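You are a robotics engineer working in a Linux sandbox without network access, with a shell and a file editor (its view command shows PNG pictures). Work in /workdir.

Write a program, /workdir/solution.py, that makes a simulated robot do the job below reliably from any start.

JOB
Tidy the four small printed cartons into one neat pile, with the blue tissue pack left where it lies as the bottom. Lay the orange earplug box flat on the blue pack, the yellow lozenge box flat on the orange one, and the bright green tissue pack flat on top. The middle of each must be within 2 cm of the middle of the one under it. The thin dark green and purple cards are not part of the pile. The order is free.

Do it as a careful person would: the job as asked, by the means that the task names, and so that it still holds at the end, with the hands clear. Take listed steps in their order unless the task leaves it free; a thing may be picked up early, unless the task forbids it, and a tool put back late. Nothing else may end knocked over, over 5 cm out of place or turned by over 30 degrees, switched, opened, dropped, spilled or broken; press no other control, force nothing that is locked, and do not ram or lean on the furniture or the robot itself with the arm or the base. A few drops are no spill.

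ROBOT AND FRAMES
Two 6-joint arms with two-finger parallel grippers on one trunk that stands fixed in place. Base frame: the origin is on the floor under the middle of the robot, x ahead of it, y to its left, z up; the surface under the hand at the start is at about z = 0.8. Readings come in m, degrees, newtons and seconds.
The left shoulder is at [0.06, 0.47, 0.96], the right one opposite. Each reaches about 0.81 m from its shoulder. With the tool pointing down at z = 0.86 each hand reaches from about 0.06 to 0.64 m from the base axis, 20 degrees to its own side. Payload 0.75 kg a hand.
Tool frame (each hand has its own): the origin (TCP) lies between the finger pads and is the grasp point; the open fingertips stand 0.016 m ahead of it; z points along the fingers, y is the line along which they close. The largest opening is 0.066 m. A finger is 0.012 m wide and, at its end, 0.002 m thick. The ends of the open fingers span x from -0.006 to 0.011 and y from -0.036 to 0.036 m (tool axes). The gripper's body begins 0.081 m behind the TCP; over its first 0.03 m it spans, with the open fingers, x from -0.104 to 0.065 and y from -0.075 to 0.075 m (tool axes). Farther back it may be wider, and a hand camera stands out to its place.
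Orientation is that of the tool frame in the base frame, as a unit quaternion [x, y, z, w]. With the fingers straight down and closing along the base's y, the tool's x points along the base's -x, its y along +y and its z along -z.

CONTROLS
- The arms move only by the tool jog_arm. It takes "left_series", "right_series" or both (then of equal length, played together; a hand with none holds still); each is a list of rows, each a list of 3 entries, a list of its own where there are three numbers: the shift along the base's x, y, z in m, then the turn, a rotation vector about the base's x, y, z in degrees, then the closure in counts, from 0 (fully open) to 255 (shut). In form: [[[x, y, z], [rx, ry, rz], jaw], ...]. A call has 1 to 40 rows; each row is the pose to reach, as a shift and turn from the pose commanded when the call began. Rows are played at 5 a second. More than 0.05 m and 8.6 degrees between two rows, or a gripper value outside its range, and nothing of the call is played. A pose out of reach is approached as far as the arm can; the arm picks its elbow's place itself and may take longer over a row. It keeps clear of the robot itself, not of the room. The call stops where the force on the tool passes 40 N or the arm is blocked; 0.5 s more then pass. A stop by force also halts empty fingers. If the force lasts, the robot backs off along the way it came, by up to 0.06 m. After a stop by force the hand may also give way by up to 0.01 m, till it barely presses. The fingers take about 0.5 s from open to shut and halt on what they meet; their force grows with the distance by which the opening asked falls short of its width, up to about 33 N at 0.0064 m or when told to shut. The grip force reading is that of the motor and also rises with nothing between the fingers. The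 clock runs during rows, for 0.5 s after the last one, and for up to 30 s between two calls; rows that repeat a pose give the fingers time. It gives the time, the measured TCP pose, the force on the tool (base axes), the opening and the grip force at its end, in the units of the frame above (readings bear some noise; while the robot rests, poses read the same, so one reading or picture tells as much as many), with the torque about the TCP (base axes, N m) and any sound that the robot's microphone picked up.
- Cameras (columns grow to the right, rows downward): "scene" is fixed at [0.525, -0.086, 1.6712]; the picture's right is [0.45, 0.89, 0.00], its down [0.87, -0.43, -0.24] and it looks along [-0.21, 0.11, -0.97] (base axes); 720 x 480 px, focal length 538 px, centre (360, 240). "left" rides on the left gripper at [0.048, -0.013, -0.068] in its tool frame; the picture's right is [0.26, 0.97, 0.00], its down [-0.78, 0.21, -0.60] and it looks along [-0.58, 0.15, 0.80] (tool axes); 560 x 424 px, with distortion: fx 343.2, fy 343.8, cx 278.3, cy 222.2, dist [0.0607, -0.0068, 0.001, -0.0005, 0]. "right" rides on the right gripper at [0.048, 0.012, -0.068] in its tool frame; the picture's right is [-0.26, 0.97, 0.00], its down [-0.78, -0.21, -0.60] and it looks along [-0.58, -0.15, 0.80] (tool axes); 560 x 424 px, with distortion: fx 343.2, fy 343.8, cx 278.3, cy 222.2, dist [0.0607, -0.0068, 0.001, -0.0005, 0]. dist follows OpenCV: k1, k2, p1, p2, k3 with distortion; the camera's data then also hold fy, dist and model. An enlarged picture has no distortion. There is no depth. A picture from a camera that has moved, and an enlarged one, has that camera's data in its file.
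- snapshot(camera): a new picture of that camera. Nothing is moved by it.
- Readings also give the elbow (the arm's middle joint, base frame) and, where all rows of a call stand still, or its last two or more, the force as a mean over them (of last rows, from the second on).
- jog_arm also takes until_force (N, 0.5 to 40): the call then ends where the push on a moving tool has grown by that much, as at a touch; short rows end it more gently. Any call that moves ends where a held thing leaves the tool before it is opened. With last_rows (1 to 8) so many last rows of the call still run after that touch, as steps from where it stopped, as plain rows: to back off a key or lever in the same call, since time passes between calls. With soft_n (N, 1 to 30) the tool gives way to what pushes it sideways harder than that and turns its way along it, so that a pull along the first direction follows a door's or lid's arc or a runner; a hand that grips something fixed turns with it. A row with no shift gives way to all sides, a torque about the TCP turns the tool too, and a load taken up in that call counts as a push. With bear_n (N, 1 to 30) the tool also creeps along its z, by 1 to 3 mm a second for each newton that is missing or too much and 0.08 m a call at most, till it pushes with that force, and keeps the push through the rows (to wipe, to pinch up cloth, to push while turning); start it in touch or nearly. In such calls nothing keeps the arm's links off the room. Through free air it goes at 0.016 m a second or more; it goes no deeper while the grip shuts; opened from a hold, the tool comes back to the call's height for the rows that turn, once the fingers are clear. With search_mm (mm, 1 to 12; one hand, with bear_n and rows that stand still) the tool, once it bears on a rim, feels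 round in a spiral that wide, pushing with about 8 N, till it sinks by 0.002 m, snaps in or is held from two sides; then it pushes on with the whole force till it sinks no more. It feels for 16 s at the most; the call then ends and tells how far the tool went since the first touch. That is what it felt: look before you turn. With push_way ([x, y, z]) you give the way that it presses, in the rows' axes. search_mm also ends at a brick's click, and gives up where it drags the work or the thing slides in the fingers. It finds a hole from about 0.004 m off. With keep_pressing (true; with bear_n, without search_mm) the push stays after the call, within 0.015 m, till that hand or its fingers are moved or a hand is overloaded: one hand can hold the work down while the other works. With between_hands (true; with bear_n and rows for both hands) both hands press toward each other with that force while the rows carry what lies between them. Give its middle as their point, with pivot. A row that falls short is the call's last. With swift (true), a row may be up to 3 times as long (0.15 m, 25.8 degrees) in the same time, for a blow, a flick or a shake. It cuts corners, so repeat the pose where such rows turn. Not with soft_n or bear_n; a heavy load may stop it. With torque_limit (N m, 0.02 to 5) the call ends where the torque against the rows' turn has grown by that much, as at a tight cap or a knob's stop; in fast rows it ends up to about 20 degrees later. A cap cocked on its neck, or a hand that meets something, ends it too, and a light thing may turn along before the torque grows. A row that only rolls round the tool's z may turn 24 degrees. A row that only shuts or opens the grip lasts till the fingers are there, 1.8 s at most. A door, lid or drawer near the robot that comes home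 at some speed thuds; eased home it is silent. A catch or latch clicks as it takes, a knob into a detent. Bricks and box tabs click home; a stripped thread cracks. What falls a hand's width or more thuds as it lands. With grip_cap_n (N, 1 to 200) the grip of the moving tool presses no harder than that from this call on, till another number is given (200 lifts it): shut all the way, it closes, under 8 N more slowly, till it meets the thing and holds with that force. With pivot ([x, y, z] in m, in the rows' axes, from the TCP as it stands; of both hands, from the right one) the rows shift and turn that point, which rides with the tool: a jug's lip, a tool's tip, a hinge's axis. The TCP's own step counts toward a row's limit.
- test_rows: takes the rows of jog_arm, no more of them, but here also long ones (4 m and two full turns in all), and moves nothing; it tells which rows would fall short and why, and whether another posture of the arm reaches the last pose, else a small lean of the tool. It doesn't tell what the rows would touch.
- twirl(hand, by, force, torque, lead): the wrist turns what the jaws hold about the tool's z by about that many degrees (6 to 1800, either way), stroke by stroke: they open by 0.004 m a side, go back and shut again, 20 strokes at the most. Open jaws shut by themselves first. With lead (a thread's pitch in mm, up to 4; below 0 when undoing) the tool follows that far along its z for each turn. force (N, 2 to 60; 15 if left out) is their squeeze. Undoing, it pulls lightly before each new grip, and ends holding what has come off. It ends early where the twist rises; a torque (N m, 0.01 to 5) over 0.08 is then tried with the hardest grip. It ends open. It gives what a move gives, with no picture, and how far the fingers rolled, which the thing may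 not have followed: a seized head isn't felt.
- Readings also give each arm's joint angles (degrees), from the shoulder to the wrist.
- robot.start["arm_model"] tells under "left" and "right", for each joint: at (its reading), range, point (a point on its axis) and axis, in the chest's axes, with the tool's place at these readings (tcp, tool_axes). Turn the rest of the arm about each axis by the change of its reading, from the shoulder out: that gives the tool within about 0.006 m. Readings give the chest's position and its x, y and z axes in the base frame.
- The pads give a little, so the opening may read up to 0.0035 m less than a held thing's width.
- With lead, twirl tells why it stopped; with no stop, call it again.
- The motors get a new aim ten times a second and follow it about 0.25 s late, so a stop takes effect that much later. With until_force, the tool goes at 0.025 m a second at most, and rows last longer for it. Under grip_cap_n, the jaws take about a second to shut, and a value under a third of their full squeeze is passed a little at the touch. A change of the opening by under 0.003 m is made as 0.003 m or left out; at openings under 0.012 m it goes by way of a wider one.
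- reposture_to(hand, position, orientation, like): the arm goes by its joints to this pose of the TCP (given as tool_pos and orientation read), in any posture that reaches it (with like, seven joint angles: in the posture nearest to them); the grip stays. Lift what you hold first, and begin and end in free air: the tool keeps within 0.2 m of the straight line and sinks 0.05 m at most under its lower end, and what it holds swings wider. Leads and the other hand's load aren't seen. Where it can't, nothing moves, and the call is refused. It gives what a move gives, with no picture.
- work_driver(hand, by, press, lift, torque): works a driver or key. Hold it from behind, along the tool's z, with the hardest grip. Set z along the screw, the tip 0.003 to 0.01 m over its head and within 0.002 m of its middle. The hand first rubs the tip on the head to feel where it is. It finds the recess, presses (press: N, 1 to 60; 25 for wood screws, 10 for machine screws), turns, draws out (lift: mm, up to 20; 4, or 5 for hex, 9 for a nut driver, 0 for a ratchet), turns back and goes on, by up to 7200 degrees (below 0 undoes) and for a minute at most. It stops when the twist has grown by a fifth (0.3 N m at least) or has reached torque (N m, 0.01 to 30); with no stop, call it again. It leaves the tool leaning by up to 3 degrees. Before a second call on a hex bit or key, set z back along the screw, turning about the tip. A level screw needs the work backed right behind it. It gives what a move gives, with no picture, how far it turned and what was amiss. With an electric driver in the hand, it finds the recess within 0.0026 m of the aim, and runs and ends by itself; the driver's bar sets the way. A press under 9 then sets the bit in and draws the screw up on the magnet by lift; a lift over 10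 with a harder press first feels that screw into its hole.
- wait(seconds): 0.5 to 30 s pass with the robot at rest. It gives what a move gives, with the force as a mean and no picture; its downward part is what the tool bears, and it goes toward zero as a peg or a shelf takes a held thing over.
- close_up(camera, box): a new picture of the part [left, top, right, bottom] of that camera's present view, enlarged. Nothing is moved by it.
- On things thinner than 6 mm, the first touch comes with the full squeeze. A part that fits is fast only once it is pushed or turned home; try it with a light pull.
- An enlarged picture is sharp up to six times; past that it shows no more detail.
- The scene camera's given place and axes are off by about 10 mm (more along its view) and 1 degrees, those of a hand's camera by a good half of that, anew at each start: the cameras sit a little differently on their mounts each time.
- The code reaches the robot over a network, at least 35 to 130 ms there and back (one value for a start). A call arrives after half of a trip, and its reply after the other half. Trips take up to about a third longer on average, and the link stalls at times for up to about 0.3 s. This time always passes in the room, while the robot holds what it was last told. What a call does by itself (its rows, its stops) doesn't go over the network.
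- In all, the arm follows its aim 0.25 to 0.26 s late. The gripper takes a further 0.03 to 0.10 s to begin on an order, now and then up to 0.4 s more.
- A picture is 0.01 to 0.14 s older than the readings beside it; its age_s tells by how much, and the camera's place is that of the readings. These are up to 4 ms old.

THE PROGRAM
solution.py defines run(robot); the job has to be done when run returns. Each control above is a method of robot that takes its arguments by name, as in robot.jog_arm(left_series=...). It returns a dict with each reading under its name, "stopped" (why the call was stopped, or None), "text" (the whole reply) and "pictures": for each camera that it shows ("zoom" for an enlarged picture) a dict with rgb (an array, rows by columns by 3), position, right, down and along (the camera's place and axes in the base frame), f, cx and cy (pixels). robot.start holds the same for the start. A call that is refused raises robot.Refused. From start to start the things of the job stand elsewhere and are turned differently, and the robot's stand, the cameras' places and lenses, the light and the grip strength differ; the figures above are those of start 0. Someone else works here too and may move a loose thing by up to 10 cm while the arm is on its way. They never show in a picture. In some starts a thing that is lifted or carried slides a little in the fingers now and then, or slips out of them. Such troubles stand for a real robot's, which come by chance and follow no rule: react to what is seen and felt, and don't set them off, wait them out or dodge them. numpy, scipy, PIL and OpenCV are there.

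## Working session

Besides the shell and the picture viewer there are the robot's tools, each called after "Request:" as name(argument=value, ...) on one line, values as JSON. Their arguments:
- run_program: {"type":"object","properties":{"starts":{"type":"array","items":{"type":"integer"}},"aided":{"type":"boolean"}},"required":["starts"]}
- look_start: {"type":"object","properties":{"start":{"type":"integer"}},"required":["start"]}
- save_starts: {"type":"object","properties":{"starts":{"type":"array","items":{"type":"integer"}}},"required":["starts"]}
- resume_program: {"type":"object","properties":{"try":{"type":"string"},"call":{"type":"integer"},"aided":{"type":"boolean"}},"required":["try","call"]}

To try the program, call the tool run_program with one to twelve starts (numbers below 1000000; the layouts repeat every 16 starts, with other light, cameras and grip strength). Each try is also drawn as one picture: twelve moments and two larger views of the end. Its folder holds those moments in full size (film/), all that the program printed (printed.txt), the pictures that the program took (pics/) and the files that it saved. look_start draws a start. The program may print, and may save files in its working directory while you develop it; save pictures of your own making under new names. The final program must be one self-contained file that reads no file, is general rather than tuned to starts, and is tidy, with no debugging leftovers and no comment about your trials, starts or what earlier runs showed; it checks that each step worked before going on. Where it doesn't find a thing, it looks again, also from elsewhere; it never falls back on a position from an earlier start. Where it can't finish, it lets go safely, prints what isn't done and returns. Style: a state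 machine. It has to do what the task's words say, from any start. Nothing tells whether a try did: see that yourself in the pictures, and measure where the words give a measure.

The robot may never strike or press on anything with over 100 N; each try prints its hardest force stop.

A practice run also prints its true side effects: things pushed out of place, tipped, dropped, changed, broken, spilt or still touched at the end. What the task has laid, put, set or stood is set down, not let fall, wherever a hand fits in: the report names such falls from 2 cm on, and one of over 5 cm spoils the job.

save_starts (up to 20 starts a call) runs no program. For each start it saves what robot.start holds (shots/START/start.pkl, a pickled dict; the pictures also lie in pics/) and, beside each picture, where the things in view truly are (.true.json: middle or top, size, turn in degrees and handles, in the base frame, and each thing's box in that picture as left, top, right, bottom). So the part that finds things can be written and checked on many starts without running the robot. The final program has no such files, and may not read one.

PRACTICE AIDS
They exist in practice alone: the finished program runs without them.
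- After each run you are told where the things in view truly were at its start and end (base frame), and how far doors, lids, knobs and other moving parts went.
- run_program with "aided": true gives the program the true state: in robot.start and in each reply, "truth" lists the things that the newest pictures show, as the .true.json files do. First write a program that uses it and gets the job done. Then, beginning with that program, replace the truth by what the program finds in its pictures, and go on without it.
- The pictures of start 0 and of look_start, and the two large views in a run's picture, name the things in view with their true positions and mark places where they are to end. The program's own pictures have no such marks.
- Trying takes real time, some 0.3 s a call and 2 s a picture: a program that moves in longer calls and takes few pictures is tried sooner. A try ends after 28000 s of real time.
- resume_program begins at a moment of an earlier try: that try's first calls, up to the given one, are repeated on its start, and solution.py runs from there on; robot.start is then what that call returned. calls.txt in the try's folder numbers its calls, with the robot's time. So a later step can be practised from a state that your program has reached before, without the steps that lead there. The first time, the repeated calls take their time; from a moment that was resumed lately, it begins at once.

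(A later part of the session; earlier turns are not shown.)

View /workdir/runs/026_start217/film.png

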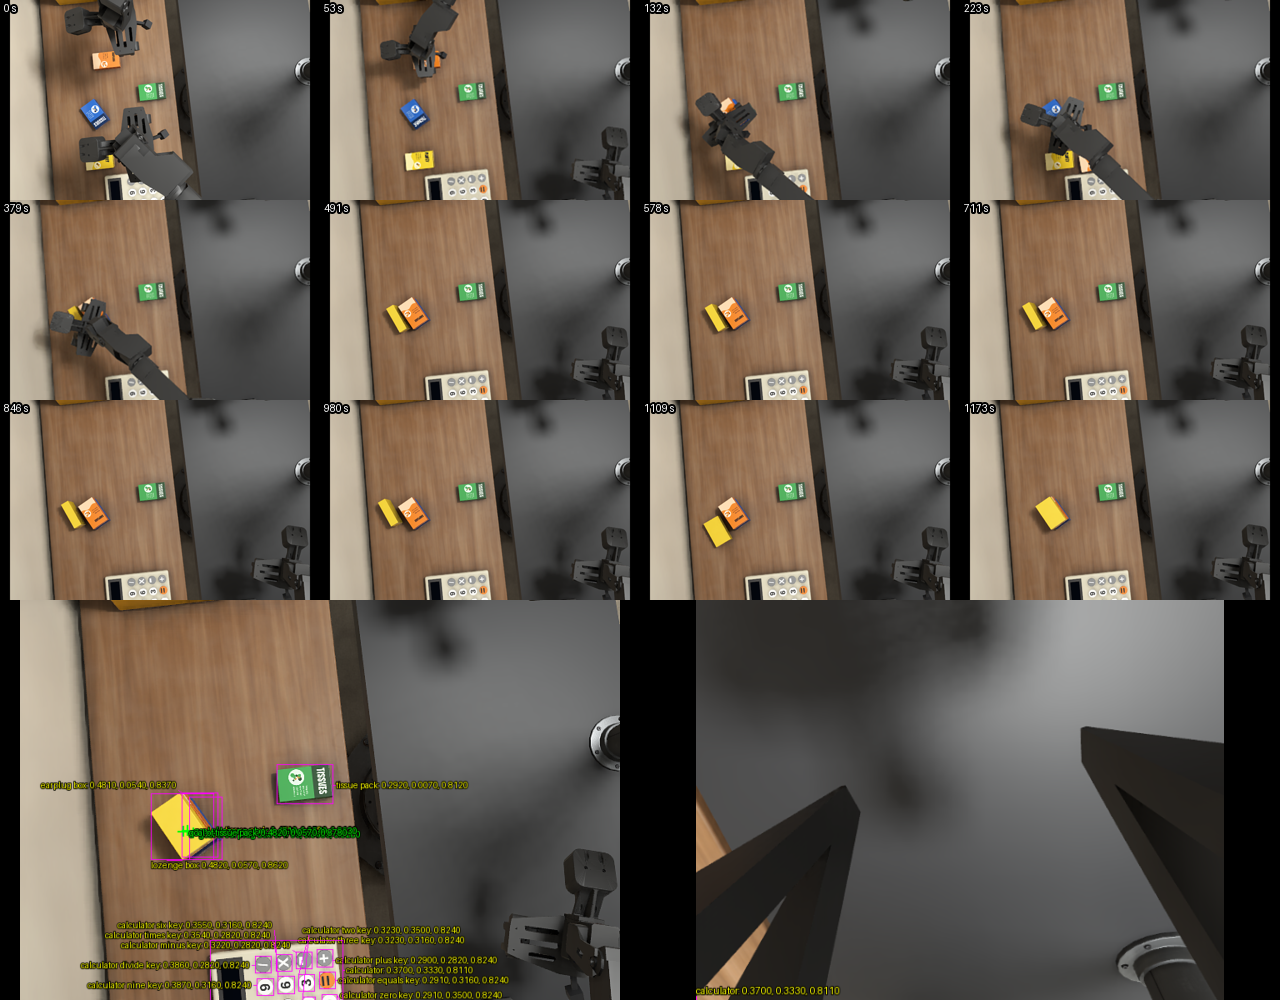

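```bash
cd /workdir; wc -l src/*.py; cat src/g_job.py
```

```text
   88 src/a_head.py
  231 src/b_vision.py
  239 src/c_find.py
  117 src/d_room.py
   78 src/d_scene.py
  196 src/e_arm.py
  287 src/f_plan.py
  370 src/g_job.py
 1606 total


# ---------------------------------------------------------------- the job

GRIP_FORCE, STROKE_FORCE = 8.0, 3.0
CENTRED = 0.012  # a carton that lies farther off the middle of the one under it is laid again
MAX_TROUBLES, MAX_MOVES, MAX_SEARCHES = 14, 24, 3
ROUGH = (0.008, 0.008, 0.006, 4, 4, 4)  # how well a carton's pose is known at a hand's first look, and at later ones
FINE = (0.003, 0.003, 0.003, 2, 2, 2)
JUST_GRIPPED = (0.002, 0.002, 0.002, 4, 0.5, 4)  # and in the tool frame once the fingers have shut on it


class State(Enum):
    START = auto()
    PARK = auto()
    SURVEY = auto()
    SEARCH = auto()
    ALIGN = auto()
    PLAN = auto()
    SIGHT_BASE = auto()
    APPROACH = auto()
    PUSH = auto()
    GRASP = auto()
    CARRY = auto()
    SET_DOWN = auto()
    RELEASE = auto()
    RECOVER = auto()
    PUT_ASIDE = auto()
    GIVE_UP = auto()
    END = auto()


def lies_on(upper, lower):
    return apart(upper, lower) < CENTRED and level_of(upper) == level_of(lower) + 1 and tilt(upper) < FLAT


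def hover(pose, distance=BACK_OFF):
    return raised(backed_off(pose, distance), 0.012)


def squared(in_hand):
    """A carton's pose in the tool frame once the fingers have centred it and turned it square to them."""
    across = in_hand[:3, 1]
    axes = Rotation.align_vectors((0, np.sign(across[1]), 0), across)[0].as_matrix() @ in_hand[:3, :3]
    return frame(in_hand[:3, 3] * (1, 0, 1), axes)


class Job:
    def __init__(self, robot):
        self.robot = robot
        self.hands = [Hand(robot, name) for name in HANDS]
        self.scene = SceneCamera(robot)
        self.room = None
        self.mismatch = None  # a hand, a carton and the shift that would make the hand see it where the survey did
        self.cartons = {}  # poses by colour, as the last survey showed them
        self.last_seen = {}  # their poses before that survey, also of those that it has missed
        self.prints = {}  # the cartons' printed faces, by colour
        self.move = None  # the move that is under way
        self.source = self.target = None  # its carton's poses at either end, as the hand's camera showed them
        self.in_hand = None  # that carton's pose in the tool frame while it is held
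        self.failures = []  # the moves that didn't work out
        self.troubles = []  # the states in which something went wrong
        self.moves = 0
        self.searches = 0  # how often the table has been searched since all cartons were last in sight

    def run(self):
        state = State.START
        while state is not State.END:
            try:
                state = getattr(self, state.name.lower())()
            except (Trouble, self.robot.Refused, ValueError, cv2.error) as trouble:
                print(f"{state.name}: {trouble}")
                self.troubles.append(state)
                if state is State.GIVE_UP:
                    return
                state = State.RECOVER if len(self.troubles) < MAX_TROUBLES else State.GIVE_UP

    # ---- states

    def start(self):
        for hand in self.hands:
            hand.draw_back()
        self.scene.gauge()
        return State.SURVEY

    def park(self):
        for hand in self.hands:
            if apart(hand.pose, hand.park) > 0.04:
                self._travel(hand, hand.park)
        return State.SURVEY

    def survey(self):
        """With both arms out of sight, finds the cartons; this also shows whether the last move has worked."""
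        wide, self.last_seen = self.scene.wide(), {**self.last_seen, **self.cartons}
        self.cartons, self.prints = self.scene.survey(wide, self.last_seen, self.move and self.move.name, self.room)
        self.room, self.move = Room(wide, list(self.cartons.values())), None
        if self.mismatch:
            (hand, name, shift), self.mismatch = self.mismatch, None
            if name in self.cartons and apart(self.cartons[name], self.last_seen[name]) < 0.005:
                hand.realign(shift)
        if self.prints and not all(hand.aligned for hand in self.hands):
            return State.ALIGN
        return State.SEARCH if len(self.cartons) < len(PILE) else State.PLAN

    def search(self):
        """Looks over the table with the hands' cameras for what the scene camera doesn't show."""
        for spot in self._planner().lookouts():
            vantages = {hand: self._planner().vantage(hand, spot, FAR_GAZE) for hand in self.hands}
            hand = min(vantages, key=lambda hand: vantages[hand][1])
            if vantages[hand][1] > HOPELESS:
                continue
            self._travel(hand, vantages[hand][0])
            view = hand.look()
            for name in [name for name in reversed(PILE) if name not in self.cartons]:
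                old, things = self.last_seen.get(name), self._planner().things(name)
                if old is not None and lying_over(old, self.cartons):
                    self.cartons[name] = old
                elif found := locate(view, lambda place: view, name, old, things, self.room.allows):
                    self.cartons[name], self.prints[name] = found
            self._travel(hand, hand.park)
            if len(self.cartons) == len(PILE):
                return State.PLAN
        self.searches += 1
        if self.searches == MAX_SEARCHES:
            return State.GIVE_UP
        raise Trouble("not in sight: " + ", ".join(name for name in PILE if name not in self.cartons))

    def align(self):
        """Looks at the most open carton with a hand's camera, to learn how it differs from the scene camera."""
        hand = next(hand for hand in self.hands if not hand.aligned)
        vantages = {name: self._planner().vantage(hand, self.cartons[name][:3, 3], NEAR_GAZE) for name in self.prints}
        name = min(vantages, key=lambda name: vantages[name][1])
        self._travel(hand, vantages[name][0])
        self._note_mismatch(hand, name, self._sight(hand, name, self.cartons[name], ROUGH, 0.1))
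        return State.PARK

    def plan(self):
        """Ends the job if the survey has shown the pile complete, and else chooses the next move."""
        self.searches = 0
        if not self._todo():
            offsets = (f"{1000 * apart(self.cartons[a], self.cartons[b]):.0f}" for a, b in zip(PILE, PILE[1:]))
            print(f"The pile is complete; its cartons lie {', '.join(offsets)} mm off each other's middles.")
            return State.END
        self.move = self._next_move()
        self.moves += 1
        if self.move.cost > HOPELESS or self.moves > MAX_MOVES:
            print("There is no good way to go on.")
            return State.GIVE_UP
        self.target = self.move.target
        return State.SIGHT_BASE if self.move.onto else State.APPROACH

    def sight_base(self):
        """Measures the top of the pile with the empty hand, from the posture in which it will lay the carton."""
        move, hand, base = self.move, self.move.hand, self.cartons[self.move.onto]
        self._travel(hand, hover(base @ move.laying @ move.hold))
        base = self._sight(hand, move.onto, base, ROUGH, 0.03)
        hand.settle(hand.within_reach(hover(base @ move.laying @ move.hold, 0.04)), within=0.004)
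        self.target = self._sight(hand, move.onto, base, FINE, 0.01) @ frame(THICKNESS * UP)
        return State.APPROACH

    def approach(self):
        """Brings the open fingers close above the carton, looking at it anew on the way."""
        move, hand, pose = self.move, self.move.hand, self.cartons[self.move.name]
        grip = move.picking @ move.hold
        self._travel(hand, hover(pose @ grip))
        pose = self._sight(hand, move.name, pose, ROUGH, 0.03)
        for distance in (0.045, 0.025):
            hand.settle(hand.within_reach(backed_off(pose @ grip, distance)), 0.012)
            pose = self._sight(hand, move.name, pose, FINE, 0.01)
        self.source = pose
        return State.GRASP if move.shove is None else State.PUSH

    def push(self):
        """Slides or tips the carton with the shut fingers."""
        move, hand = self.move, self.move.hand
        hand.set_jaw(255, grip_cap_n=GRIP_FORCE)
        self._descend()
        shove = self.source[:3, :3] @ move.shove
        if leans(move.source):
            hand.go(shifted(hand.pose, shove), 0.006)
        else:
            hand.stroke(shove, STROKE_FORCE)
        self.cartons[move.name] = move.target
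        hand.go(hand.within_reach(raised(hand.pose, LIFT)), 0.01)
        return State.RELEASE

    def grasp(self):
        """Shuts the fingers on the carton, notes how it looks between them, and lifts it."""
        move, hand = self.move, self.move.hand
        self._descend()
        hand.set_jaw(255, grip_cap_n=GRIP_FORCE)
        self.in_hand = squared(np.linalg.inv(hand.pose) @ self.source)
        fit = self._held_fit()
        self.prints[move.name] += read_print(fit.view, fit.near(self.in_hand, JUST_GRIPPED).pose)
        hand.go(hand.within_reach(raised(hand.pose, LIFT)), 0.01)
        self._measure_hold()
        return State.CARRY

    def carry(self):
        move = self.move
        self._carry_over(self.target @ move.laid)
        if move.onto and self.scene.has_moved(move.onto, self.cartons[move.onto], self.room):
            raise Trouble(f"the {move.onto} carton has been moved")
        return State.SET_DOWN

    def set_down(self):
        move, planner = self.move, self._planner()
        tool = move.target @ move.laid @ np.linalg.inv(self.in_hand)
        if planner.cost(move.hand, tool[None], planner.things(move.name))[0] > 2 * HOPELESS:
            raise Trouble(f"the {move.name} carton has slid too far between the fingers")
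        self._lower(self.target @ move.laid, 0.007 if move.onto else 0.018)
        self.cartons[move.name] = move.target @ move.laid
        return State.RELEASE

    def release(self):
        self._let_go(self.move.hand)
        return State.PARK

    def recover(self):
        if self._holds():
            if self.troubles[-1] is not State.PUT_ASIDE:
                return State.PUT_ASIDE
            self._feel_down(TABLE - 0.02)
        if self.move and self.move not in self.failures:
            self.failures.append(self.move)
        for hand in self.hands:
            if hand.jaw or hand.pose[2, 3] < TABLE + 0.13:
                self._let_go(hand)
        return State.PARK if self.room else State.START

    def put_aside(self):
        """Sets the held carton down on the open table."""
        hand, name = self.move.hand, self.move.name
        self.failures.append(self.move)
        hand.go(hand.within_reach(raised(hand.pose, LIFT)), 0.01)
        self._measure_hold()
        spot = self._planner().put_aside(hand, name, self.in_hand)
        self._carry_over(spot)
        self._lower(spot, 0.018)
        self.cartons[name] = spot
        return State.RELEASE

    def give_up(self):
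        print("Not done: " + ", ".join(f"the {name} carton isn't on the pile" for name in self._todo()) + ".")
        if self._holds():
            self._feel_down(TABLE - 0.02)
        for hand in self.hands:
            if hand.jaw or hand.pose[2, 3] < TABLE + 0.13:
                self._let_go(hand)
        return State.END

    # ---- steps that the states share

    def _planner(self):
        return Planner(self.room, {**self.last_seen, **self.cartons}, self.failures)

    def _todo(self):
        """The cartons that are not yet piled, the lowest first."""
        for count, (lower, upper) in enumerate(zip(PILE, PILE[1:]), 1):
            if not (lower in self.cartons and upper in self.cartons
                    and lies_on(self.cartons[upper], self.cartons[lower])):
                return PILE[count:]
        return ()

    def _next_move(self):
        """A move for the lowest carton that isn't piled, once none of the others lies on something or askew."""
        todo, poses = self._todo(), self.cartons
        name, onto = todo[0], PILE[PILE.index(todo[0]) - 1]
        misplaced = [other for other in todo if tilt(poses[other]) > FLAT or level_of(poses[other]) > 0]
        if misplaced:
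            name, onto = max(misplaced, key=lambda other: poses[other][2, 3]), None
        return self._planner().next_move(self.hands, name, onto,
                                         [other for other in todo if other != name and other in self.prints])

    def _travel(self, hand, goal):
        carried = self.move.name if self.in_hand is not None and hand is self.move.hand else None
        hand.follow(self._planner().route(hand, goal, carried, self.in_hand))
        hand.settle(goal, within=0.005, tries=2)

    def _sight(self, hand, name, expected, spread, tolerance):
        """A carton's pose as the hand's camera shows it, if it still lies about where it is expected."""
        fit = CartonFit(hand.look(), name, faces=self.prints.get(name, ()))
        sighting = fit.near(expected, spread)
        if sighting.match < 0.95:
            guesses = [frame((*place[:2], expected[2, 3]), expected[:3, :3])
                       for place in fit.patches(expected[2, 3] + HALF[2])]
            guesses = [expected] + [guess for guess in guesses if apart(guess, expected) < tolerance + 0.03][:2]
            sighting = max([sighting] + [fit.near(guess, 1.6 * np.array(spread)) for guess in guesses],
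                           key=lambda option: option.merit)
        change = step_between(expected, sighting.pose)
        needed = 0.62 if np.linalg.norm(change[:3]) < 0.003 else 0.78
        if sighting.match < needed or abs(change[2]) > 0.02 or np.linalg.norm(change[3:]) > 18:
            raise Trouble(f"the {name} carton isn't seen where it lay")
        if np.linalg.norm(change[:2]) > tolerance:
            self._note_mismatch(hand, name, sighting.pose)
            raise Trouble(f"the {name} carton is seen {1000 * np.linalg.norm(change[:2]):.0f} mm from where it lay")
        top = [face for face in fit.faces if face[0][2]]
        self.prints[name] = top + [face for face in read_print(fit.view, sighting.pose) if not (top and face[0][2])]
        return sighting.pose

    def _note_mismatch(self, hand, name, seen):
        """If the next survey shows the carton unmoved, the difference is the hand's own error."""
        surveyed, tip = self.cartons[name], hand.pose[:3, 3]
        upright = Rotation.align_vectors(surveyed[:3, 2], seen[:3, 2])[0]
        self.mismatch = hand, name, (surveyed[:3, 3] - tip - upright.apply(seen[:3, 3] - tip)) * (1, 1, 0)

    def _descend(self):
        move, hand = self.move, self.move.hand
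        goal = hand.within_reach(self.source @ move.picking @ move.hold)
        hand.go(goal, 0.008)
        if (goal[:3, 3] - hand.pose[:3, 3]) @ goal[:3, 2] > 0.009:
            raise Trouble(f"the fingers don't get down to the {move.name} carton")
        hand.settle(goal, 0.008, 0.0025, 2)

    def _holds(self):
        return self.in_hand is not None and abs(self.move.hand.width - 2 * HALF[1]) < 0.006

    def _check_hold(self):
        if not self._holds():
            raise Trouble(f"the {self.move.name} carton isn't between the fingers")

    def _held_fit(self):
        self._check_hold()
        view = self.move.hand.look()
        view.pose = self.move.hand.mount
        return HeldFit(view, self.move.name, faces=self.prints[self.move.name])

    def _measure_hold(self):
        self.in_hand = self._held_fit().track(self.in_hand, -self.move.hand.pose[2, :3])

    def _carry_over(self, place):
        hand = self.move.hand
        self._travel(hand, hand.within_reach(raised(place @ np.linalg.inv(self.in_hand), LIFT)))
        self._measure_hold()

    def _lower(self, place, doubt):
        """Lowers the held carton till it rests in this pose, whose height is known to within doubt."""
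        hand = self.move.hand
        hand.settle(hand.within_reach(raised(place @ np.linalg.inv(self.in_hand), doubt + 0.004)), 0.008, tries=3)
        self._measure_hold()
        height = (place @ np.linalg.inv(self.in_hand))[2, 3]
        if not self._feel_down(height - doubt - 0.01):
            raise Trouble(f"nothing bears the {self.move.name} carton")
        if hand.pose[2, 3] > height + doubt + 0.013:
            raise Trouble(f"something is in the way of the {self.move.name} carton")

    def _feel_down(self, lowest):
        """Goes down in small steps and tells whether the hand was held up before it reached this height."""
        hand, lag = self.move.hand, 0.0
        while hand.pose[2, 3] > lowest:
            before = hand.pose[2, 3]
            hand.go(raised(hand.pose, -0.002))
            self._check_hold()
            lag = max(0.0, lag + 0.0016 - (before - hand.pose[2, 3]))
            if lag > 0.0045:
                hand.ease(lag)
                return True
        return False

    def _let_go(self, hand):
        self.in_hand = None
        hand.set_jaw(0)
        if hand.width < OPENING - 0.004:
            hand.set_jaw(0)
        hand.go(backed_off(hand.pose), 0.01)
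        hand.go(hand.within_reach(raised(hand.pose, 0.02)))


def run(robot):
    Job(robot).run()
```

```bash
cd /workdir; cat src/f_plan.py
```

```text
# ---------------------------------------------------------------- planning

PAD = np.array([0.005, 0.0, 0.008])  # the middle of the finger pads in the tool frame
NEAR_GAZE, FAR_GAZE = ((-0.03, 0, 0.1), 10), ((-0.09, 0, 0.18), -15)  # where to look in the tool frame, and the pitch
TIP_HEIGHT = 0.0055  # how far the fingertips stay above a carton's underside
BACK_OFF, LIFT = 0.05, 0.03  # the straight ways to and from a carton: along the fingers, and upward
SLIDING, TIPPING = 0.07, 0.04  # how far the fingertips go to slide a carton, and to tip one over
HOPELESS = 60.0  # a cost at which a pose is not worth trying
# Clearances: the wanted and the least one from things, and the wanted one from the table.
WORKING, TRAVELLING = (0.008, -0.002, 0.004), (0.025, 0.003, 0.035)
DETOURS = list(itertools.product((-0.08, 0, 0.08), (-0.08, 0, 0.08), (-0.02, 0.02, 0.06, 0.12))) + [(0, 0, 0)]
EXTRA_MOVE = 3.5  # the cost of one more move, such as putting a carton down on the way to take it anew


def gripper_balls(width):
    """Balls (x, y, z, radius in the tool frame) that wrap the fingers and the gripper's body."""
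    balls = [(*point, 0.008 * share ** 2) for side in (-1, 1) for share in (0, 0.15, 0.3, 0.5, 0.75, 1)
             for point in np.average(finger_corners(side, width).reshape(2, 4, 3), 0, (1 - share, share))]
    for side in (-1, 1):
        balls += [(x, side * (width / 2 + 0.02), -0.063, 0.015) for x in (-0.015, 0.029)]
        balls += [(0.054, side * 0.0135, -0.076, 0.016)]
        balls += [(side * (0.032 - 0.17 * abs(y)), y, z, 0.006)
                  for y in np.linspace(-0.072, 0.072, 7) for z in (-0.084, -0.102)]
        balls += [(x, side * 0.018, z, 0.006) for x in (-0.108, -0.085, -0.062) for z in (-0.098, -0.132)]
    return np.array(balls + [(0, 0, z, 0.042) for z in (-0.13, -0.165, -0.2)])


def holds():
    """The ways to hold a carton across its width, as the tool's poses in the carton's frame, and their costs."""
    poses, costs = [], []
    for pitch, along in itertools.product(range(-30, 56, 5), (0, -0.01, 0.01, -0.02, 0.02)):
        axes = tool_axes(0, pitch)
        height = TIP_HEIGHT - HALF[2] - (FINGER[:4] @ axes[2]).min()
        poses.append(frame((along - axes[0] @ PAD, 0, height), axes))
        costs.append(((pitch - 12) / 45) ** 2 + (along / 0.016) ** 2)
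    return np.array(poses), np.array(costs)


def leeways(rolls=(0,), skews=(0,), sideways=(0,)):
    """Small departures from a carton's pose, either way round, and their costs."""
    poses, costs = [], []
    for half_turn, roll, skew, aside in itertools.product((0, 180), rolls, skews, sideways):
        axes = turn("z", half_turn + skew) @ turn("x", roll)
        poses.append(frame((0, aside, height_of(frame(axes=axes)) - HALF[2]), axes))
        costs.append((roll / 7) ** 2 + 1.6 * (abs(skew) / 10) ** 0.9 + (aside / 0.005) ** 2)
    return np.array(poses), np.array(costs)


def shortfall(margin, wanted, least):
    """A cost that is 0 at the wanted margin, 1 at the least one, and soars beyond that."""
    share = np.maximum((wanted - margin) / (wanted - least), 0)
    return share ** 2 + 200 * np.maximum(share - 1, 0) ** 2


def straddling(poses, costs):
    """These leeways, with a cost for each hold that grows as the fingertips come near the carton on their way down."""
    tips = np.array([finger_corners(side, OPENING)[:2] - back * UP
                     for side in (-1, 1) for back in np.arange(0, 0.03, 0.003)])
    room = gaps(apply(poses[None] @ HOLDS[:, None], tips.reshape(-1, 3)), [(np.eye(4), HALF)]).min(-1)
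    return poses, costs + 2 * shortfall(room, 0.0063, 0.0035)


RANDOM = np.random.default_rng(0)
BALLS, SHUT_BALLS = gripper_balls(OPENING), gripper_balls(0.0)
HOLDS, HOLD_COSTS = holds()
EXACT = leeways()
PICKING = straddling(*leeways((0, -5, 5, -10, 10), (0, -8, 8), (0, -0.002, 0.002)))
LAYING = leeways((0, -5, 5, -10, 10, -15, 15), (0, -6, 6, -12, 12, -20, 20, -30, 30, -45, 45, -65, 65, 90))


def backed_off(poses, distance=BACK_OFF):
    return poses @ frame((0, 0, -distance))


def raised(poses, height):
    return frame((0, 0, height)) @ poses


@dataclass(eq=False)
class Move:
    name: str  # the carton that is moved
    onto: str  # the carton that it goes on, or None for the table
    source: np.ndarray  # the pose that it has
    target: np.ndarray  # the pose that it is to have
    hand: Hand
    hold: np.ndarray  # the tool's pose in the carton's frame
    picking: np.ndarray  # the leeway taken at either end
    laying: np.ndarray
    cost: float
    shove: np.ndarray = None  # for a carton that is pushed instead, the way of the push in its own frame

    @property
    def half_turn(self):
        """The turn of the carton's own frame, if it is taken the other way round."""
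        return frame(axes=turn("z", 180 * (self.picking[0, 0] < 0)))

    @property
    def laid(self):
        """The carton's own frame within the target's."""
        return self.laying @ self.half_turn


class Planner:
    """Chooses grips and routes that keep the arms within their reach and clear of things."""

    def __init__(self, room, cartons, failures=()):
        """failures lists the moves that didn't work out; similar ones are shunned."""
        self.room, self.cartons, self.failures = room, cartons, failures

    def things(self, without=None):
        return self.room.low + [(pose, HALF) for name, pose in self.cartons.items() if name != without]

    def cost(self, hand, poses, things, clear=WORKING, balls=BALLS):
        """How awkward each tool pose is."""
        joints = hand.joints(poses)
        cost = (shortfall(UPPER_ARM + FOREARM - np.linalg.norm(hand.wrists(poses) - hand.shoulder, axis=1), 0.06, 0.011)
                + shortfall(175 - abs(joints[:, [3, 5]]).max(1), 25, 9) + shortfall(126 - joints[:, 4], 18, 7)
                + shortfall(joints[:, 4], 32, 16) + shortfall(81 - joints[:, 1], 10, 3)
                + shortfall(160 - joints[:, 2], 15, 3))
        good = cost < HOPELESS
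        points, wrists, elbows = apply(poses[good], balls[:, :3]), hand.wrists(poses[good]), hand.elbows(joints[good])
        forearm = wrists[:, None] + np.linspace(0, 1, 7)[:, None] * (elbows - wrists)[:, None]
        tall = np.minimum((gaps(points, self.room.tall) - balls[:, 3]).min(1),
                          gaps(forearm, self.room.tall).min(1) - 0.04)
        floor = (points[..., 2] - balls[:, 3]).min(1) - TABLE
        cost[good] += (2 * shortfall(tall - 0.03 * (not hand.aligned), 0.03, 0.008) + shortfall(floor, clear[2], 0.0005)
                       + shortfall((gaps(points, things + [hand.plate]) - balls[:, 3]).min(1), *clear[:2]))
        return cost

    def berths(self, hand, carton, leeway, things):
        """For each hold, the least cost of working at a carton with this pose, and the leeway that gives it."""
        poses = (carton @ leeway[0][None] @ HOLDS[:, None]).reshape(-1, 4, 4)
        cost = self.cost(hand, poses, things)
        good = cost < HOPELESS
        for way in (backed_off(poses[good]), raised(poses[good], LIFT)) if good.any() else ():
            cost[good] = np.maximum(cost[good], self.cost(hand, way, things))
        cost = cost.reshape(len(HOLDS), -1) + leeway[1]
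        return cost.min(1), leeway[0][cost.argmin(1)]

    def _shunned(self, name, hand, holds):
        return sum(0.5 * np.exp(-(np.linalg.norm(step_between(move.hold, holds)[..., 3:], axis=-1) / 15) ** 2)
                   for move in self.failures if move.name == name and move.hand is hand)

    def _best(self, name, onto, target, picks, lays):
        options = []
        for hand in picks:
            costs = picks[hand][0] + lays[hand][0] + HOLD_COSTS + self._shunned(name, hand, HOLDS)
            k = costs.argmin()
            options.append(Move(name, onto, self.cartons[name], target, hand, HOLDS[k],
                                picks[hand][1][k], lays[hand][1][k], costs[k]))
        return min(options, key=lambda move: move.cost)

    def lookouts(self):
        """Places on the table which, looked at from above, show all of it that the arms can reach."""
        return [apply(self.room.edge, np.array([x, y, 0])) for y in (0.0, -0.2, 0.22) for x in (-0.29, -0.11)]

    def vantage(self, hand, place, gaze):
        """A good pose for looking at a place, and its cost."""
        point, pitch = gaze
        yaws, leans = np.array(list(itertools.product(range(-90, 91, 15), (-10, 0, 10)))).T
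        axes = np.array([tool_axes(yaw, pitch + lean) for yaw, lean in zip(yaws, leans)])
        poses = frames(place - axes @ point, axes)
        costs = self.cost(hand, poses, self.things(), TRAVELLING) + (leans / 20) ** 2 + (yaws / 180) ** 2
        costs += shortfall(gaps(place, self.room.tall), 0.2, 0.0) + 0.2 * RANDOM.random(len(costs))
        return poses[costs.argmin()], costs.min()

    def free_spots(self, name):
        """Poses on the open table where the carton could be put down."""
        places = np.array(list(itertools.product(np.arange(0.28, 0.56, 0.055), np.arange(-0.18, 0.19, 0.06),
                                                 [TABLE + HALF[2]])))
        room = gaps(places, self.things(name) + self.room.tall) * self.room.within(places, 0.07)
        return [lying(x, y, yaw) for x, y, _ in places[room >= min(0.065, np.sort(room)[-5])] for yaw in (0, 45, -45)]

    def lift(self, hands, name, onto):
        """The next lift toward having a carton lie on another one; onto None only clears it away."""
        things = self.things(name)
        picks = {hand: self.berths(hand, self.cartons[name], PICKING, things) for hand in hands}
        options = []
        if onto:
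            target = raised(self.cartons[onto], THICKNESS)
            lays = {hand: self.berths(hand, target, LAYING, things) for hand in hands}
            options.append(self._best(name, onto, target, picks, lays))
            if options[0].cost < EXTRA_MOVE:
                return options[0]
        for spot in self.free_spots(name):
            stops = {hand: self.berths(hand, spot, EXACT, things) for hand in hands}
            options.append(self._best(name, None, spot, picks, stops))
            options[-1].cost += apart(spot, self.cartons[name])
            if onto:
                options[-1].cost += EXTRA_MOVE + self._best(name, onto, target, stops, lays).cost
        return min(options, key=lambda move: move.cost)

    def _push(self, hands, name, yaw):
        """The best push in this direction, if it is free. A leaning carton is shoved from the side; another one is
        dragged by its top, which tips it over if it is higher than long."""
        pose, things, way = self.cartons[name], self.things(name), turn("z", yaw)[:, 0]
        points = apply(pose, SKIN)
        length, height = np.ptp(points @ way), np.ptp(points[:, 2])
        tip = pose[:3, 3] + (height / 2 + 0.008) * UP
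        tools = itertools.product(range(0, 360, 45), (-25, -10, 5, 20, 35, 50))
        stroke, lane, sink, target = SLIDING, SLIDING, 0.008, shifted(pose, SLIDING * way)
        if leans(pose):
            tip, tools = pose[:3, 3] - (length / 2 + 0.012) * way, itertools.product((0,), (5, 20, 35, 50))
            sink, target = 0.0, lying(*target[:2, 3], heading(pose))
        elif height > length:
            tip, stroke, lane, sink = tip + length / 4 * way, TIPPING, height + 0.01, 0.03
            target = face_up(nudged(pose, np.r_[(way * (length + height) + UP * (length - height)) / 2,
                                                90 * np.cross(UP, way)]))
        swept = points + np.linspace(0.02, lane, 6)[:, None, None] * way
        if gaps(swept, things + self.room.tall).min() < min(gaps(points, things).min(), 0) - 0.003:
            return None
        options = []
        for (twist, pitch), hand in itertools.product(tools, hands):
            axes = tool_axes(yaw + twist, pitch)
            start = frame(tip - axes @ FINGER[int(pitch < 0)], axes)
            path = line(raised(start, -0.008 * (sink > 0)), shifted(start, stroke * way - sink * UP), 0.02)
            hold = np.linalg.inv(pose) @ start
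            cost = (self.cost(hand, np.array([start, backed_off(start)]), self.things()).max()
                    + self.cost(hand, np.r_[path, raised(path[-1:], LIFT)], things, balls=SHUT_BALLS).max()
                    + shortfall(gaps(target[:3, 3], things + self.room.tall), 0.09, 0.0)
                    + ((pitch - 15) / 40) ** 2 + self._shunned(name, hand, hold))
            options.append(Move(name, None, pose, target, hand, hold, np.eye(4), np.eye(4), cost,
                                stroke * way @ pose[:3, :3]))
        return min(options, key=lambda move: move.cost) if self.room.within(target[:3, 3], 0.035) else None

    def pushes(self, hands, name):
        pose = self.cartons[name]
        if level_of(pose) > 0 and tilt(pose) < 90 - FLAT:
            return []
        x, y = pose[:2, abs(pose[2, :2]).argmin()]
        yaws = np.degrees(np.arctan2(y, x)) + np.arange(0, 360, 45 if tilt(pose) < FLAT else 90)
        return list(filter(None, (self._push(hands, name, yaw) for yaw in yaws)))

    def next_move(self, hands, name, onto, movable):
        """The lift of a carton; or, where that is awkward, a push or another carton's lift that makes it easier."""
        direct = self.lift(hands, name, onto)
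        failed = sum(2 for move in self.failures if apart(move.source, direct.source) < 0.02)
        rating = {direct: direct.cost + failed}
        if rating[direct] < 2 * EXTRA_MOVE:
            return direct
        for first in self.pushes(hands, name) + [self.lift(hands, other, None) for other in movable]:
            if first.cost < min(rating[direct], HOPELESS):
                after = Planner(self.room, {**self.cartons, first.name: first.target}, self.failures)
                rest = after.lift(hands, name, onto).cost if tilt(first.target) < FLAT else HOPELESS / 2
                rating[first] = first.cost + EXTRA_MOVE + rest + failed * (first.name != name)
        return min(rating, key=rating.get)

    def put_aside(self, hand, name, in_hand):
        """The handiest free pose on the table for a carton that is in the hand."""
        spots = np.array([spot @ leeway for spot in self.free_spots(name) for leeway in EXACT[0]])
        poses = spots @ np.linalg.inv(in_hand)
        costs = self.cost(hand, poses, self.things(name), (0.008, -0.002, 0.002))
        return spots[np.argmin(costs + 0.05 * effort(step_between(hand.pose, poses), 0.028))]

    def route(self, hand, goal, carried=None, in_hand=None):
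        """Closely spaced tool poses on the least awkward of many ways to the goal."""
        balls, things = BALLS, self.things(carried)
        if carried:
            shares = np.array(list(itertools.product((-1, -0.5, 0, 0.5, 1), (-1, 0, 1), (-1, 1))))
            points = apply(in_hand, shares * HALF)
            balls = np.r_[BALLS, np.c_[points, np.zeros(len(points))]]
        ends = [np.array([raised(pose, rise) for rise in (0, 0.03, 0.07)]) for pose in (hand.pose, goal)]
        outs, intos = (np.c_[hand.wrists(poses), hand.joints(poses)[:, 3:]] for poses in ends)
        ways = np.array([(outs[0], out, (outs[0] + intos[0]) / 2 + (*detour, 0, 0, 0), into, intos[0])
                         for out, into, detour in itertools.product(outs, intos, DETOURS)])
        paths = sweep(hand, ways, (2, 14, 14, 2))
        steps = step_between(paths[:, :-1].reshape(-1, 4, 4), paths[:, 1:].reshape(-1, 4, 4))
        rows = effort(steps, 0.028).reshape(len(ways), -1)
        costs = self.cost(hand, paths.reshape(-1, 4, 4), things, TRAVELLING, balls).reshape(len(ways), -1)
        toll = 0.1
        if carried:
            toll = toll + 3 * (paths[:, 1:, 2, 3] - TABLE) + 0.5 * ~self.room.within(paths[:, 1:, :3, 3], 0.04)
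        best = np.argmin(((costs[:, 1:] + toll) * rows).sum(1))
        if costs[best].max() > HOPELESS + max(costs[best, 0], costs[best, -1]):
            raise Trouble(f"there is no clear way for the {hand.name} arm")
        path = sweep(hand, ways[best][None], (20, 150, 150, 20))[0]
        progress = np.cumsum(effort(step_between(path[:-1], path[1:]), 0.02 if carried else 0.028))
        return path[1:][np.searchsorted(progress, np.linspace(0, progress[-1], int(progress[-1]) + 2)[1:])]


def sweep(arm, ways, counts):
    """Tool poses along ways whose corners give the wrist's place and its three angles, so that it doesn't flip."""
    legs = [np.linspace(ways[:, leg], ways[:, leg + 1], count, endpoint=False, axis=1)
            for leg, count in enumerate(counts)]
    points = np.concatenate(legs + [ways[:, -1:]], axis=1).reshape(-1, 6)
    return arm.poses(np.c_[arm.arm_joints(points[:, :3]), points[:, 3:]]).reshape(len(ways), -1, 4, 4)
```

```bash
cd /workdir; cat src/e_arm.py; cat src/a_head.py; ls runs | tail -8
```

```text
# ---------------------------------------------------------------- the arms

DOWN = np.diag([-1.0, 1.0, -1.0])  # the tool's axes with the fingers straight down
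UPPER_ARM, FOREARM, WRIST_TO_TCP = np.hypot(0.06, 0.3), 0.3, 0.2
LONGEST_ROW = 0.048, 8.2
STRETCHED = 55  # the elbow's bend below which the joints' friction alone can read as an overload
SAG = np.array([[0, 1.15, 0, 0, 0, 0], [0, 0.68, 0.42, 0, 0, 0]])  # degrees, with upper arm and forearm held level
SLACK = np.array([0.15, 0.4, 0.32, 0.1, 0.2, 0.12])  # degrees by which friction makes an unloaded joint trail its aim


class Trouble(Exception):
    """A step didn't work out; the job goes on from a fresh look."""


class Overload(Trouble):
    """An arm was stopped by the force on its tool."""


def tool_axes(yaw, pitch):
    """The tool's axes; at a positive pitch the fingers point ahead along the yaw."""
    return turn("z", yaw) @ turn("y", -pitch) @ DOWN


def frames(positions, axes):
    poses = np.tile(np.eye(4), (len(axes), 1, 1))
    poses[:, :3, :3], poses[:, :3, 3] = axes, positions
    return poses


def line(start, end, stride):
    """Evenly spaced tool poses from start to end."""
    step = step_between(start, end)
    count = int(effort(step, stride)) + 1
    return nudged(start, np.arange(1, count + 1)[:, None] / count * step)


def effort(steps, stride, swing=6.0):
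    """How many rows each step takes, if a row shifts by stride or turns by swing."""
    return np.maximum(np.linalg.norm(steps[..., :3], axis=-1) / stride, np.linalg.norm(steps[..., 3:], axis=-1) / swing)


def forearms(joints):
    return Rotation.from_euler("ZY", np.c_[joints[:, 0], joints[:, 1] + joints[:, 2]], degrees=True)


class Arm:
    """The geometry of one arm. Its joints are the waist, the leans of upper arm and forearm, and the wrist's three."""

    def __init__(self, shoulder):
        self.shoulder = shoulder

    def wrists(self, poses):
        return poses[:, :3, 3] - WRIST_TO_TCP * poses[:, :3, 2]

    def arm_joints(self, wrists):
        """The first three joints' angles that bring the wrist to these places."""
        x, y, z = (wrists - self.shoulder).T
        reach = np.clip(np.sqrt(x * x + y * y + z * z), 0.05, UPPER_ARM + FOREARM - 1e-4)
        lean = np.arctan2(np.hypot(x, y), z) - np.arccos(
            (UPPER_ARM ** 2 + reach ** 2 - FOREARM ** 2) / (2 * UPPER_ARM * reach))
        bend = np.arccos((reach ** 2 - UPPER_ARM ** 2 - FOREARM ** 2) / (2 * UPPER_ARM * FOREARM))
        return np.degrees(np.c_[np.arctan2(y, x), lean, bend])

    def joints(self, poses):
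        arm = self.arm_joints(self.wrists(poses))
        wrist = forearms(arm).inv().as_matrix() @ poses[:, :3, :3]
        return np.c_[arm, np.degrees(np.c_[np.arctan2(wrist[:, 1, 2], wrist[:, 0, 2]),
                                           np.arccos(np.clip(wrist[:, 2, 2], -1, 1)),
                                           np.arctan2(wrist[:, 2, 1], -wrist[:, 2, 0])])]

    def within_reach(self, pose):
        """The pose, leaned toward the shoulder by as much as it takes to reach it."""
        axis = np.cross(pose[:3, 2], pose[:3, 3] - self.shoulder)
        poses = nudged(pose, np.arange(0, 12.1, 0.5)[:, None] * np.r_[0, 0, 0, axis / np.linalg.norm(axis)])
        reached = np.linalg.norm(self.wrists(poses) - self.shoulder, axis=1) < UPPER_ARM + FOREARM - 0.007
        return poses[reached.argmax() if reached.any() else -1]

    def elbows(self, joints):
        return self.shoulder + Rotation.from_euler("ZY", joints[:, :2], degrees=True).apply(UPPER_ARM * UP)

    def poses(self, joints):
        forearm = forearms(joints)
        tool = forearm * Rotation.from_euler("ZYZ", joints[:, 3:], degrees=True)
        return frames(self.elbows(joints) + forearm.apply(FOREARM * UP) + tool.apply(WRIST_TO_TCP * UP),
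                      tool.as_matrix())

    def aims(self, joints, drags):
        """The poses to command so that the soft joints, moving in these ways, stand at these angles."""
        sag = np.sin(np.radians(np.cumsum(joints[:, 1:3], axis=1))) @ SAG
        return self.poses(joints - sag + drags * (SLACK + 0.45 * abs(sag)))


class Hand(Arm):
    """One arm with its gripper and camera. Its poses are shifted so that they agree with the scene camera's."""

    def __init__(self, robot, name):
        start = robot.start
        super().__init__(np.array(start["chest position"]) + start["arm_model"][name]["point"][1])
        self.robot, self.name, self.side = robot, name, np.sign(self.shoulder[1])
        self.shift, self.aligned = np.zeros(3), False
        self.jaw = 0
        self.drag = np.zeros(6)  # the way in which each joint last moved, from -1 to 1
        self.mount, self.mount_support = None, 0.0
        self._note(start)

    @property
    def park(self):
        return frame(self.shift + (0.0, 0.26 * self.side, TABLE + 0.15), tool_axes(-105 * self.side, 0))

    @property
    def plate(self):
        """The plate that carries the arms, as an obstacle."""
        return box((-0.4, -1, 0), (0.2, 1, TABLE + 0.04), frame(self.shift))

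    def realign(self, shift):
        self.shift, self.shoulder, self.pose = self.shift + shift, self.shoulder + shift, shifted(self.pose, shift)
        self.aligned = True

    def _note(self, reading):
        axes = Rotation.from_quat(reading[f"{self.name}_orientation"]).as_matrix()
        self.pose = frame(self.shift + reading[f"{self.name}_tool_pos"], axes)
        self.width = reading[f"{self.name}_grip_width"]

    def _play(self, steps, **options):
        rows = []
        for last, step in zip(np.r_[np.zeros((1, 6)), steps], steps):
            rows += list(np.linspace(last, step, int(effort(step - last, *LONGEST_ROW)) + 2)[1:])
        series = [[row[:3].tolist(), row[3:].tolist(), self.jaw] for row in rows]
        reading = self.robot.jog_arm(**{f"{self.name}_series": series}, **options)
        self._note(reading)
        if reading["stopped"]:
            self.drag = np.sign(SAG.sum(0))  # the aim is now the measured pose, and the arm hangs in its friction
            kind = Overload if "force" in reading["stopped"] else Trouble
            raise kind(f"the {self.name} arm was stopped: {reading['stopped']}")

    def _steer(self, poses):
        joints, drags = self.joints(np.r_[self.pose[None], poses]), [self.drag]
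        for change in np.diff(joints, axis=0):
            drags.append(np.clip(drags[-1] + change / 0.12, -1, 1))
        self.drag, aims = drags[-1], self.aims(joints, np.array(drags))
        self._play(step_between(aims[0], np.r_[aims[1:], aims[-1:]]))

    def follow(self, path):
        """Moves through closely spaced poses, a few at a time, so that errors don't add up."""
        for part in np.array_split(path, (len(path) + 9) // 10):
            try:
                self._steer(part)
            except Overload:
                if self.joints(self.pose[None])[0, 2] > STRETCHED:
                    raise
                self._steer(part[effort(step_between(self.pose, part), 0.028).argmin():])

    def go(self, goal, stride=0.028):
        self.follow(line(self.pose, goal, stride))

    def settle(self, goal, stride=0.028, within=0.002, tries=4):
        """Goes to a pose nearby and corrects what the soft joints leave over."""
        for _ in range(tries):
            error = step_between(self.pose, goal)
            if abs(error[:3]).max() < within and np.linalg.norm(error[3:]) < 1.0:
                return
            self.go(goal, stride)

    def ease(self, rise):
        """Takes back this much of a downward push, so that the hand stays where it is when it lets go."""
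        self._play(np.array([[0, 0, rise, 0, 0, 0]]))

    def stroke(self, shift, force):
        """Comes down on what lies just beneath the fingertips and moves on by this shift, bearing on it."""
        shares = np.r_[np.zeros(8), np.linspace(0, 1, round(np.linalg.norm(shift) / 0.005))]
        self._play(shares[:, None] * np.r_[shift, 0, 0, 0], bear_n=force, push_way=(-UP).tolist())

    def set_jaw(self, jaw, **options):
        self.jaw = jaw
        self._play(np.zeros((3, 6)), **options)

    def look(self):
        """A view from the hand's camera; the open fingers in it tell how the camera sits on its mount."""
        picture = self.robot.snapshot(camera=self.name)["pictures"][self.name]
        if self.mount is None or (self.jaw == 0 and self.mount_support < 0.88):
            mount, support = find_mount(View(picture), shifted(self.pose, -self.shift))
            if self.mount is None or support > self.mount_support:
                self.mount, self.mount_support = mount, support
        view = View(picture)
        view.pose = self.pose @ self.mount
        for side in (-1, 1):
            view.hidden |= view.silhouette(apply(self.pose, finger_corners(side, self.width)))
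        return view

    def draw_back(self):
        """From the starting pose straight back from the table, and on to the parking place."""
        x, y, z = self.pose[:3, 3]
        self.go(frame((min(x, 0.19), self.side * np.clip(self.side * y, 0.15, 0.24), max(z, TABLE + 0.2)),
                      self.pose[:3, :3]))
        self.go(self.park)
"""Piles the orange, yellow and green cartons on the blue tissue pack."""

import itertools
from dataclasses import dataclass, fields
from enum import Enum, auto

import cv2
import numpy as np
from scipy.spatial.transform import Rotation

PILE = ("blue", "orange", "yellow", "green")
HANDS = ("left", "right")
TABLE = 0.8
HALF = np.array([0.0425, 0.026, 0.0125])  # half a carton's length, width and thickness
THICKNESS = 2 * HALF[2]
OPENING = 0.066
UP = np.array([0.0, 0.0, 1.0])
SIGNS = np.array(list(itertools.product((-1, 1), repeat=3)), float)

# Corners of one finger in the tool frame; y counts from the edge of the opening.
FINGER = np.array([
    [0.0009, -0.0007, 0.016], [0.0106, -0.0007, 0.016], [0.0009, 0.0013, 0.016], [0.0106, 0.0013, 0.016],
    [-0.0207, 0.0052, -0.0452], [0.027, 0.0052, -0.0452], [-0.0207, 0.0271, -0.0452], [0.0232, 0.0271, -0.0452]])


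# ---------------------------------------------------------------- geometry

def frame(position=(0, 0, 0), axes=np.eye(3)):
    pose = np.eye(4)
    pose[:3, :3], pose[:3, 3] = axes, position
    return pose


def turn(axis, degrees):
    return Rotation.from_euler(axis, degrees, degrees=True).as_matrix()


def apply(pose, points):
    return points @ np.swapaxes(pose[..., :3, :3], -1, -2) + (pose[..., None, :3, 3] if pose.ndim > 2 else pose[:3, 3])


def nudged(pose, steps):
    """The pose shifted (m) and turned about its own origin (degrees), for one step or many."""
    steps = np.asarray(steps, float)
    out = np.broadcast_to(pose, steps.shape[:-1] + (4, 4)).copy()
    out[..., :3, :3] = Rotation.from_rotvec(steps[..., 3:], degrees=True).as_matrix() @ pose[:3, :3]
    out[..., :3, 3] += steps[..., :3]
    return out


def shifted(pose, shift):
    return frame(pose[:3, 3] + shift, pose[:3, :3])


def step_between(start, end):
    """The shift and turn that nudge one pose into another, for one pair or many."""
    turns = Rotation.from_matrix(end[..., :3, :3] @ np.swapaxes(start[..., :3, :3], -1, -2))
    return np.concatenate([end[..., :3, 3] - start[..., :3, 3], turns.as_rotvec(degrees=True)], axis=-1)


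def heading(pose):
    return np.degrees(np.arctan2(pose[1, 0], pose[0, 0]))


def tilt(pose):
    return np.degrees(np.arccos(min(1.0, abs(pose[2, 2]))))


def apart(one, other):
    return np.linalg.norm(one[:2, 3] - other[:2, 3])


def lying(x, y, yaw, level=0):
    return frame((x, y, TABLE + HALF[2] + level * THICKNESS), turn("z", yaw))


def finger_corners(side, width):
    return (FINGER + (0, width / 2, 0)) * (1, side, 1)


def ramp(values, low, high):
    return np.clip((values - low) / (high - low), 0, 1)


def padded_mean(values, filler, least):
    """The mean of the values, filled up to a least number of them."""
    return (values.sum() + filler * max(least - len(values), 0)) / max(len(values), least)

025_start223
025_start224
026_start1018
026_start210
026_start211
026_start217
026_start219
026_start221
```

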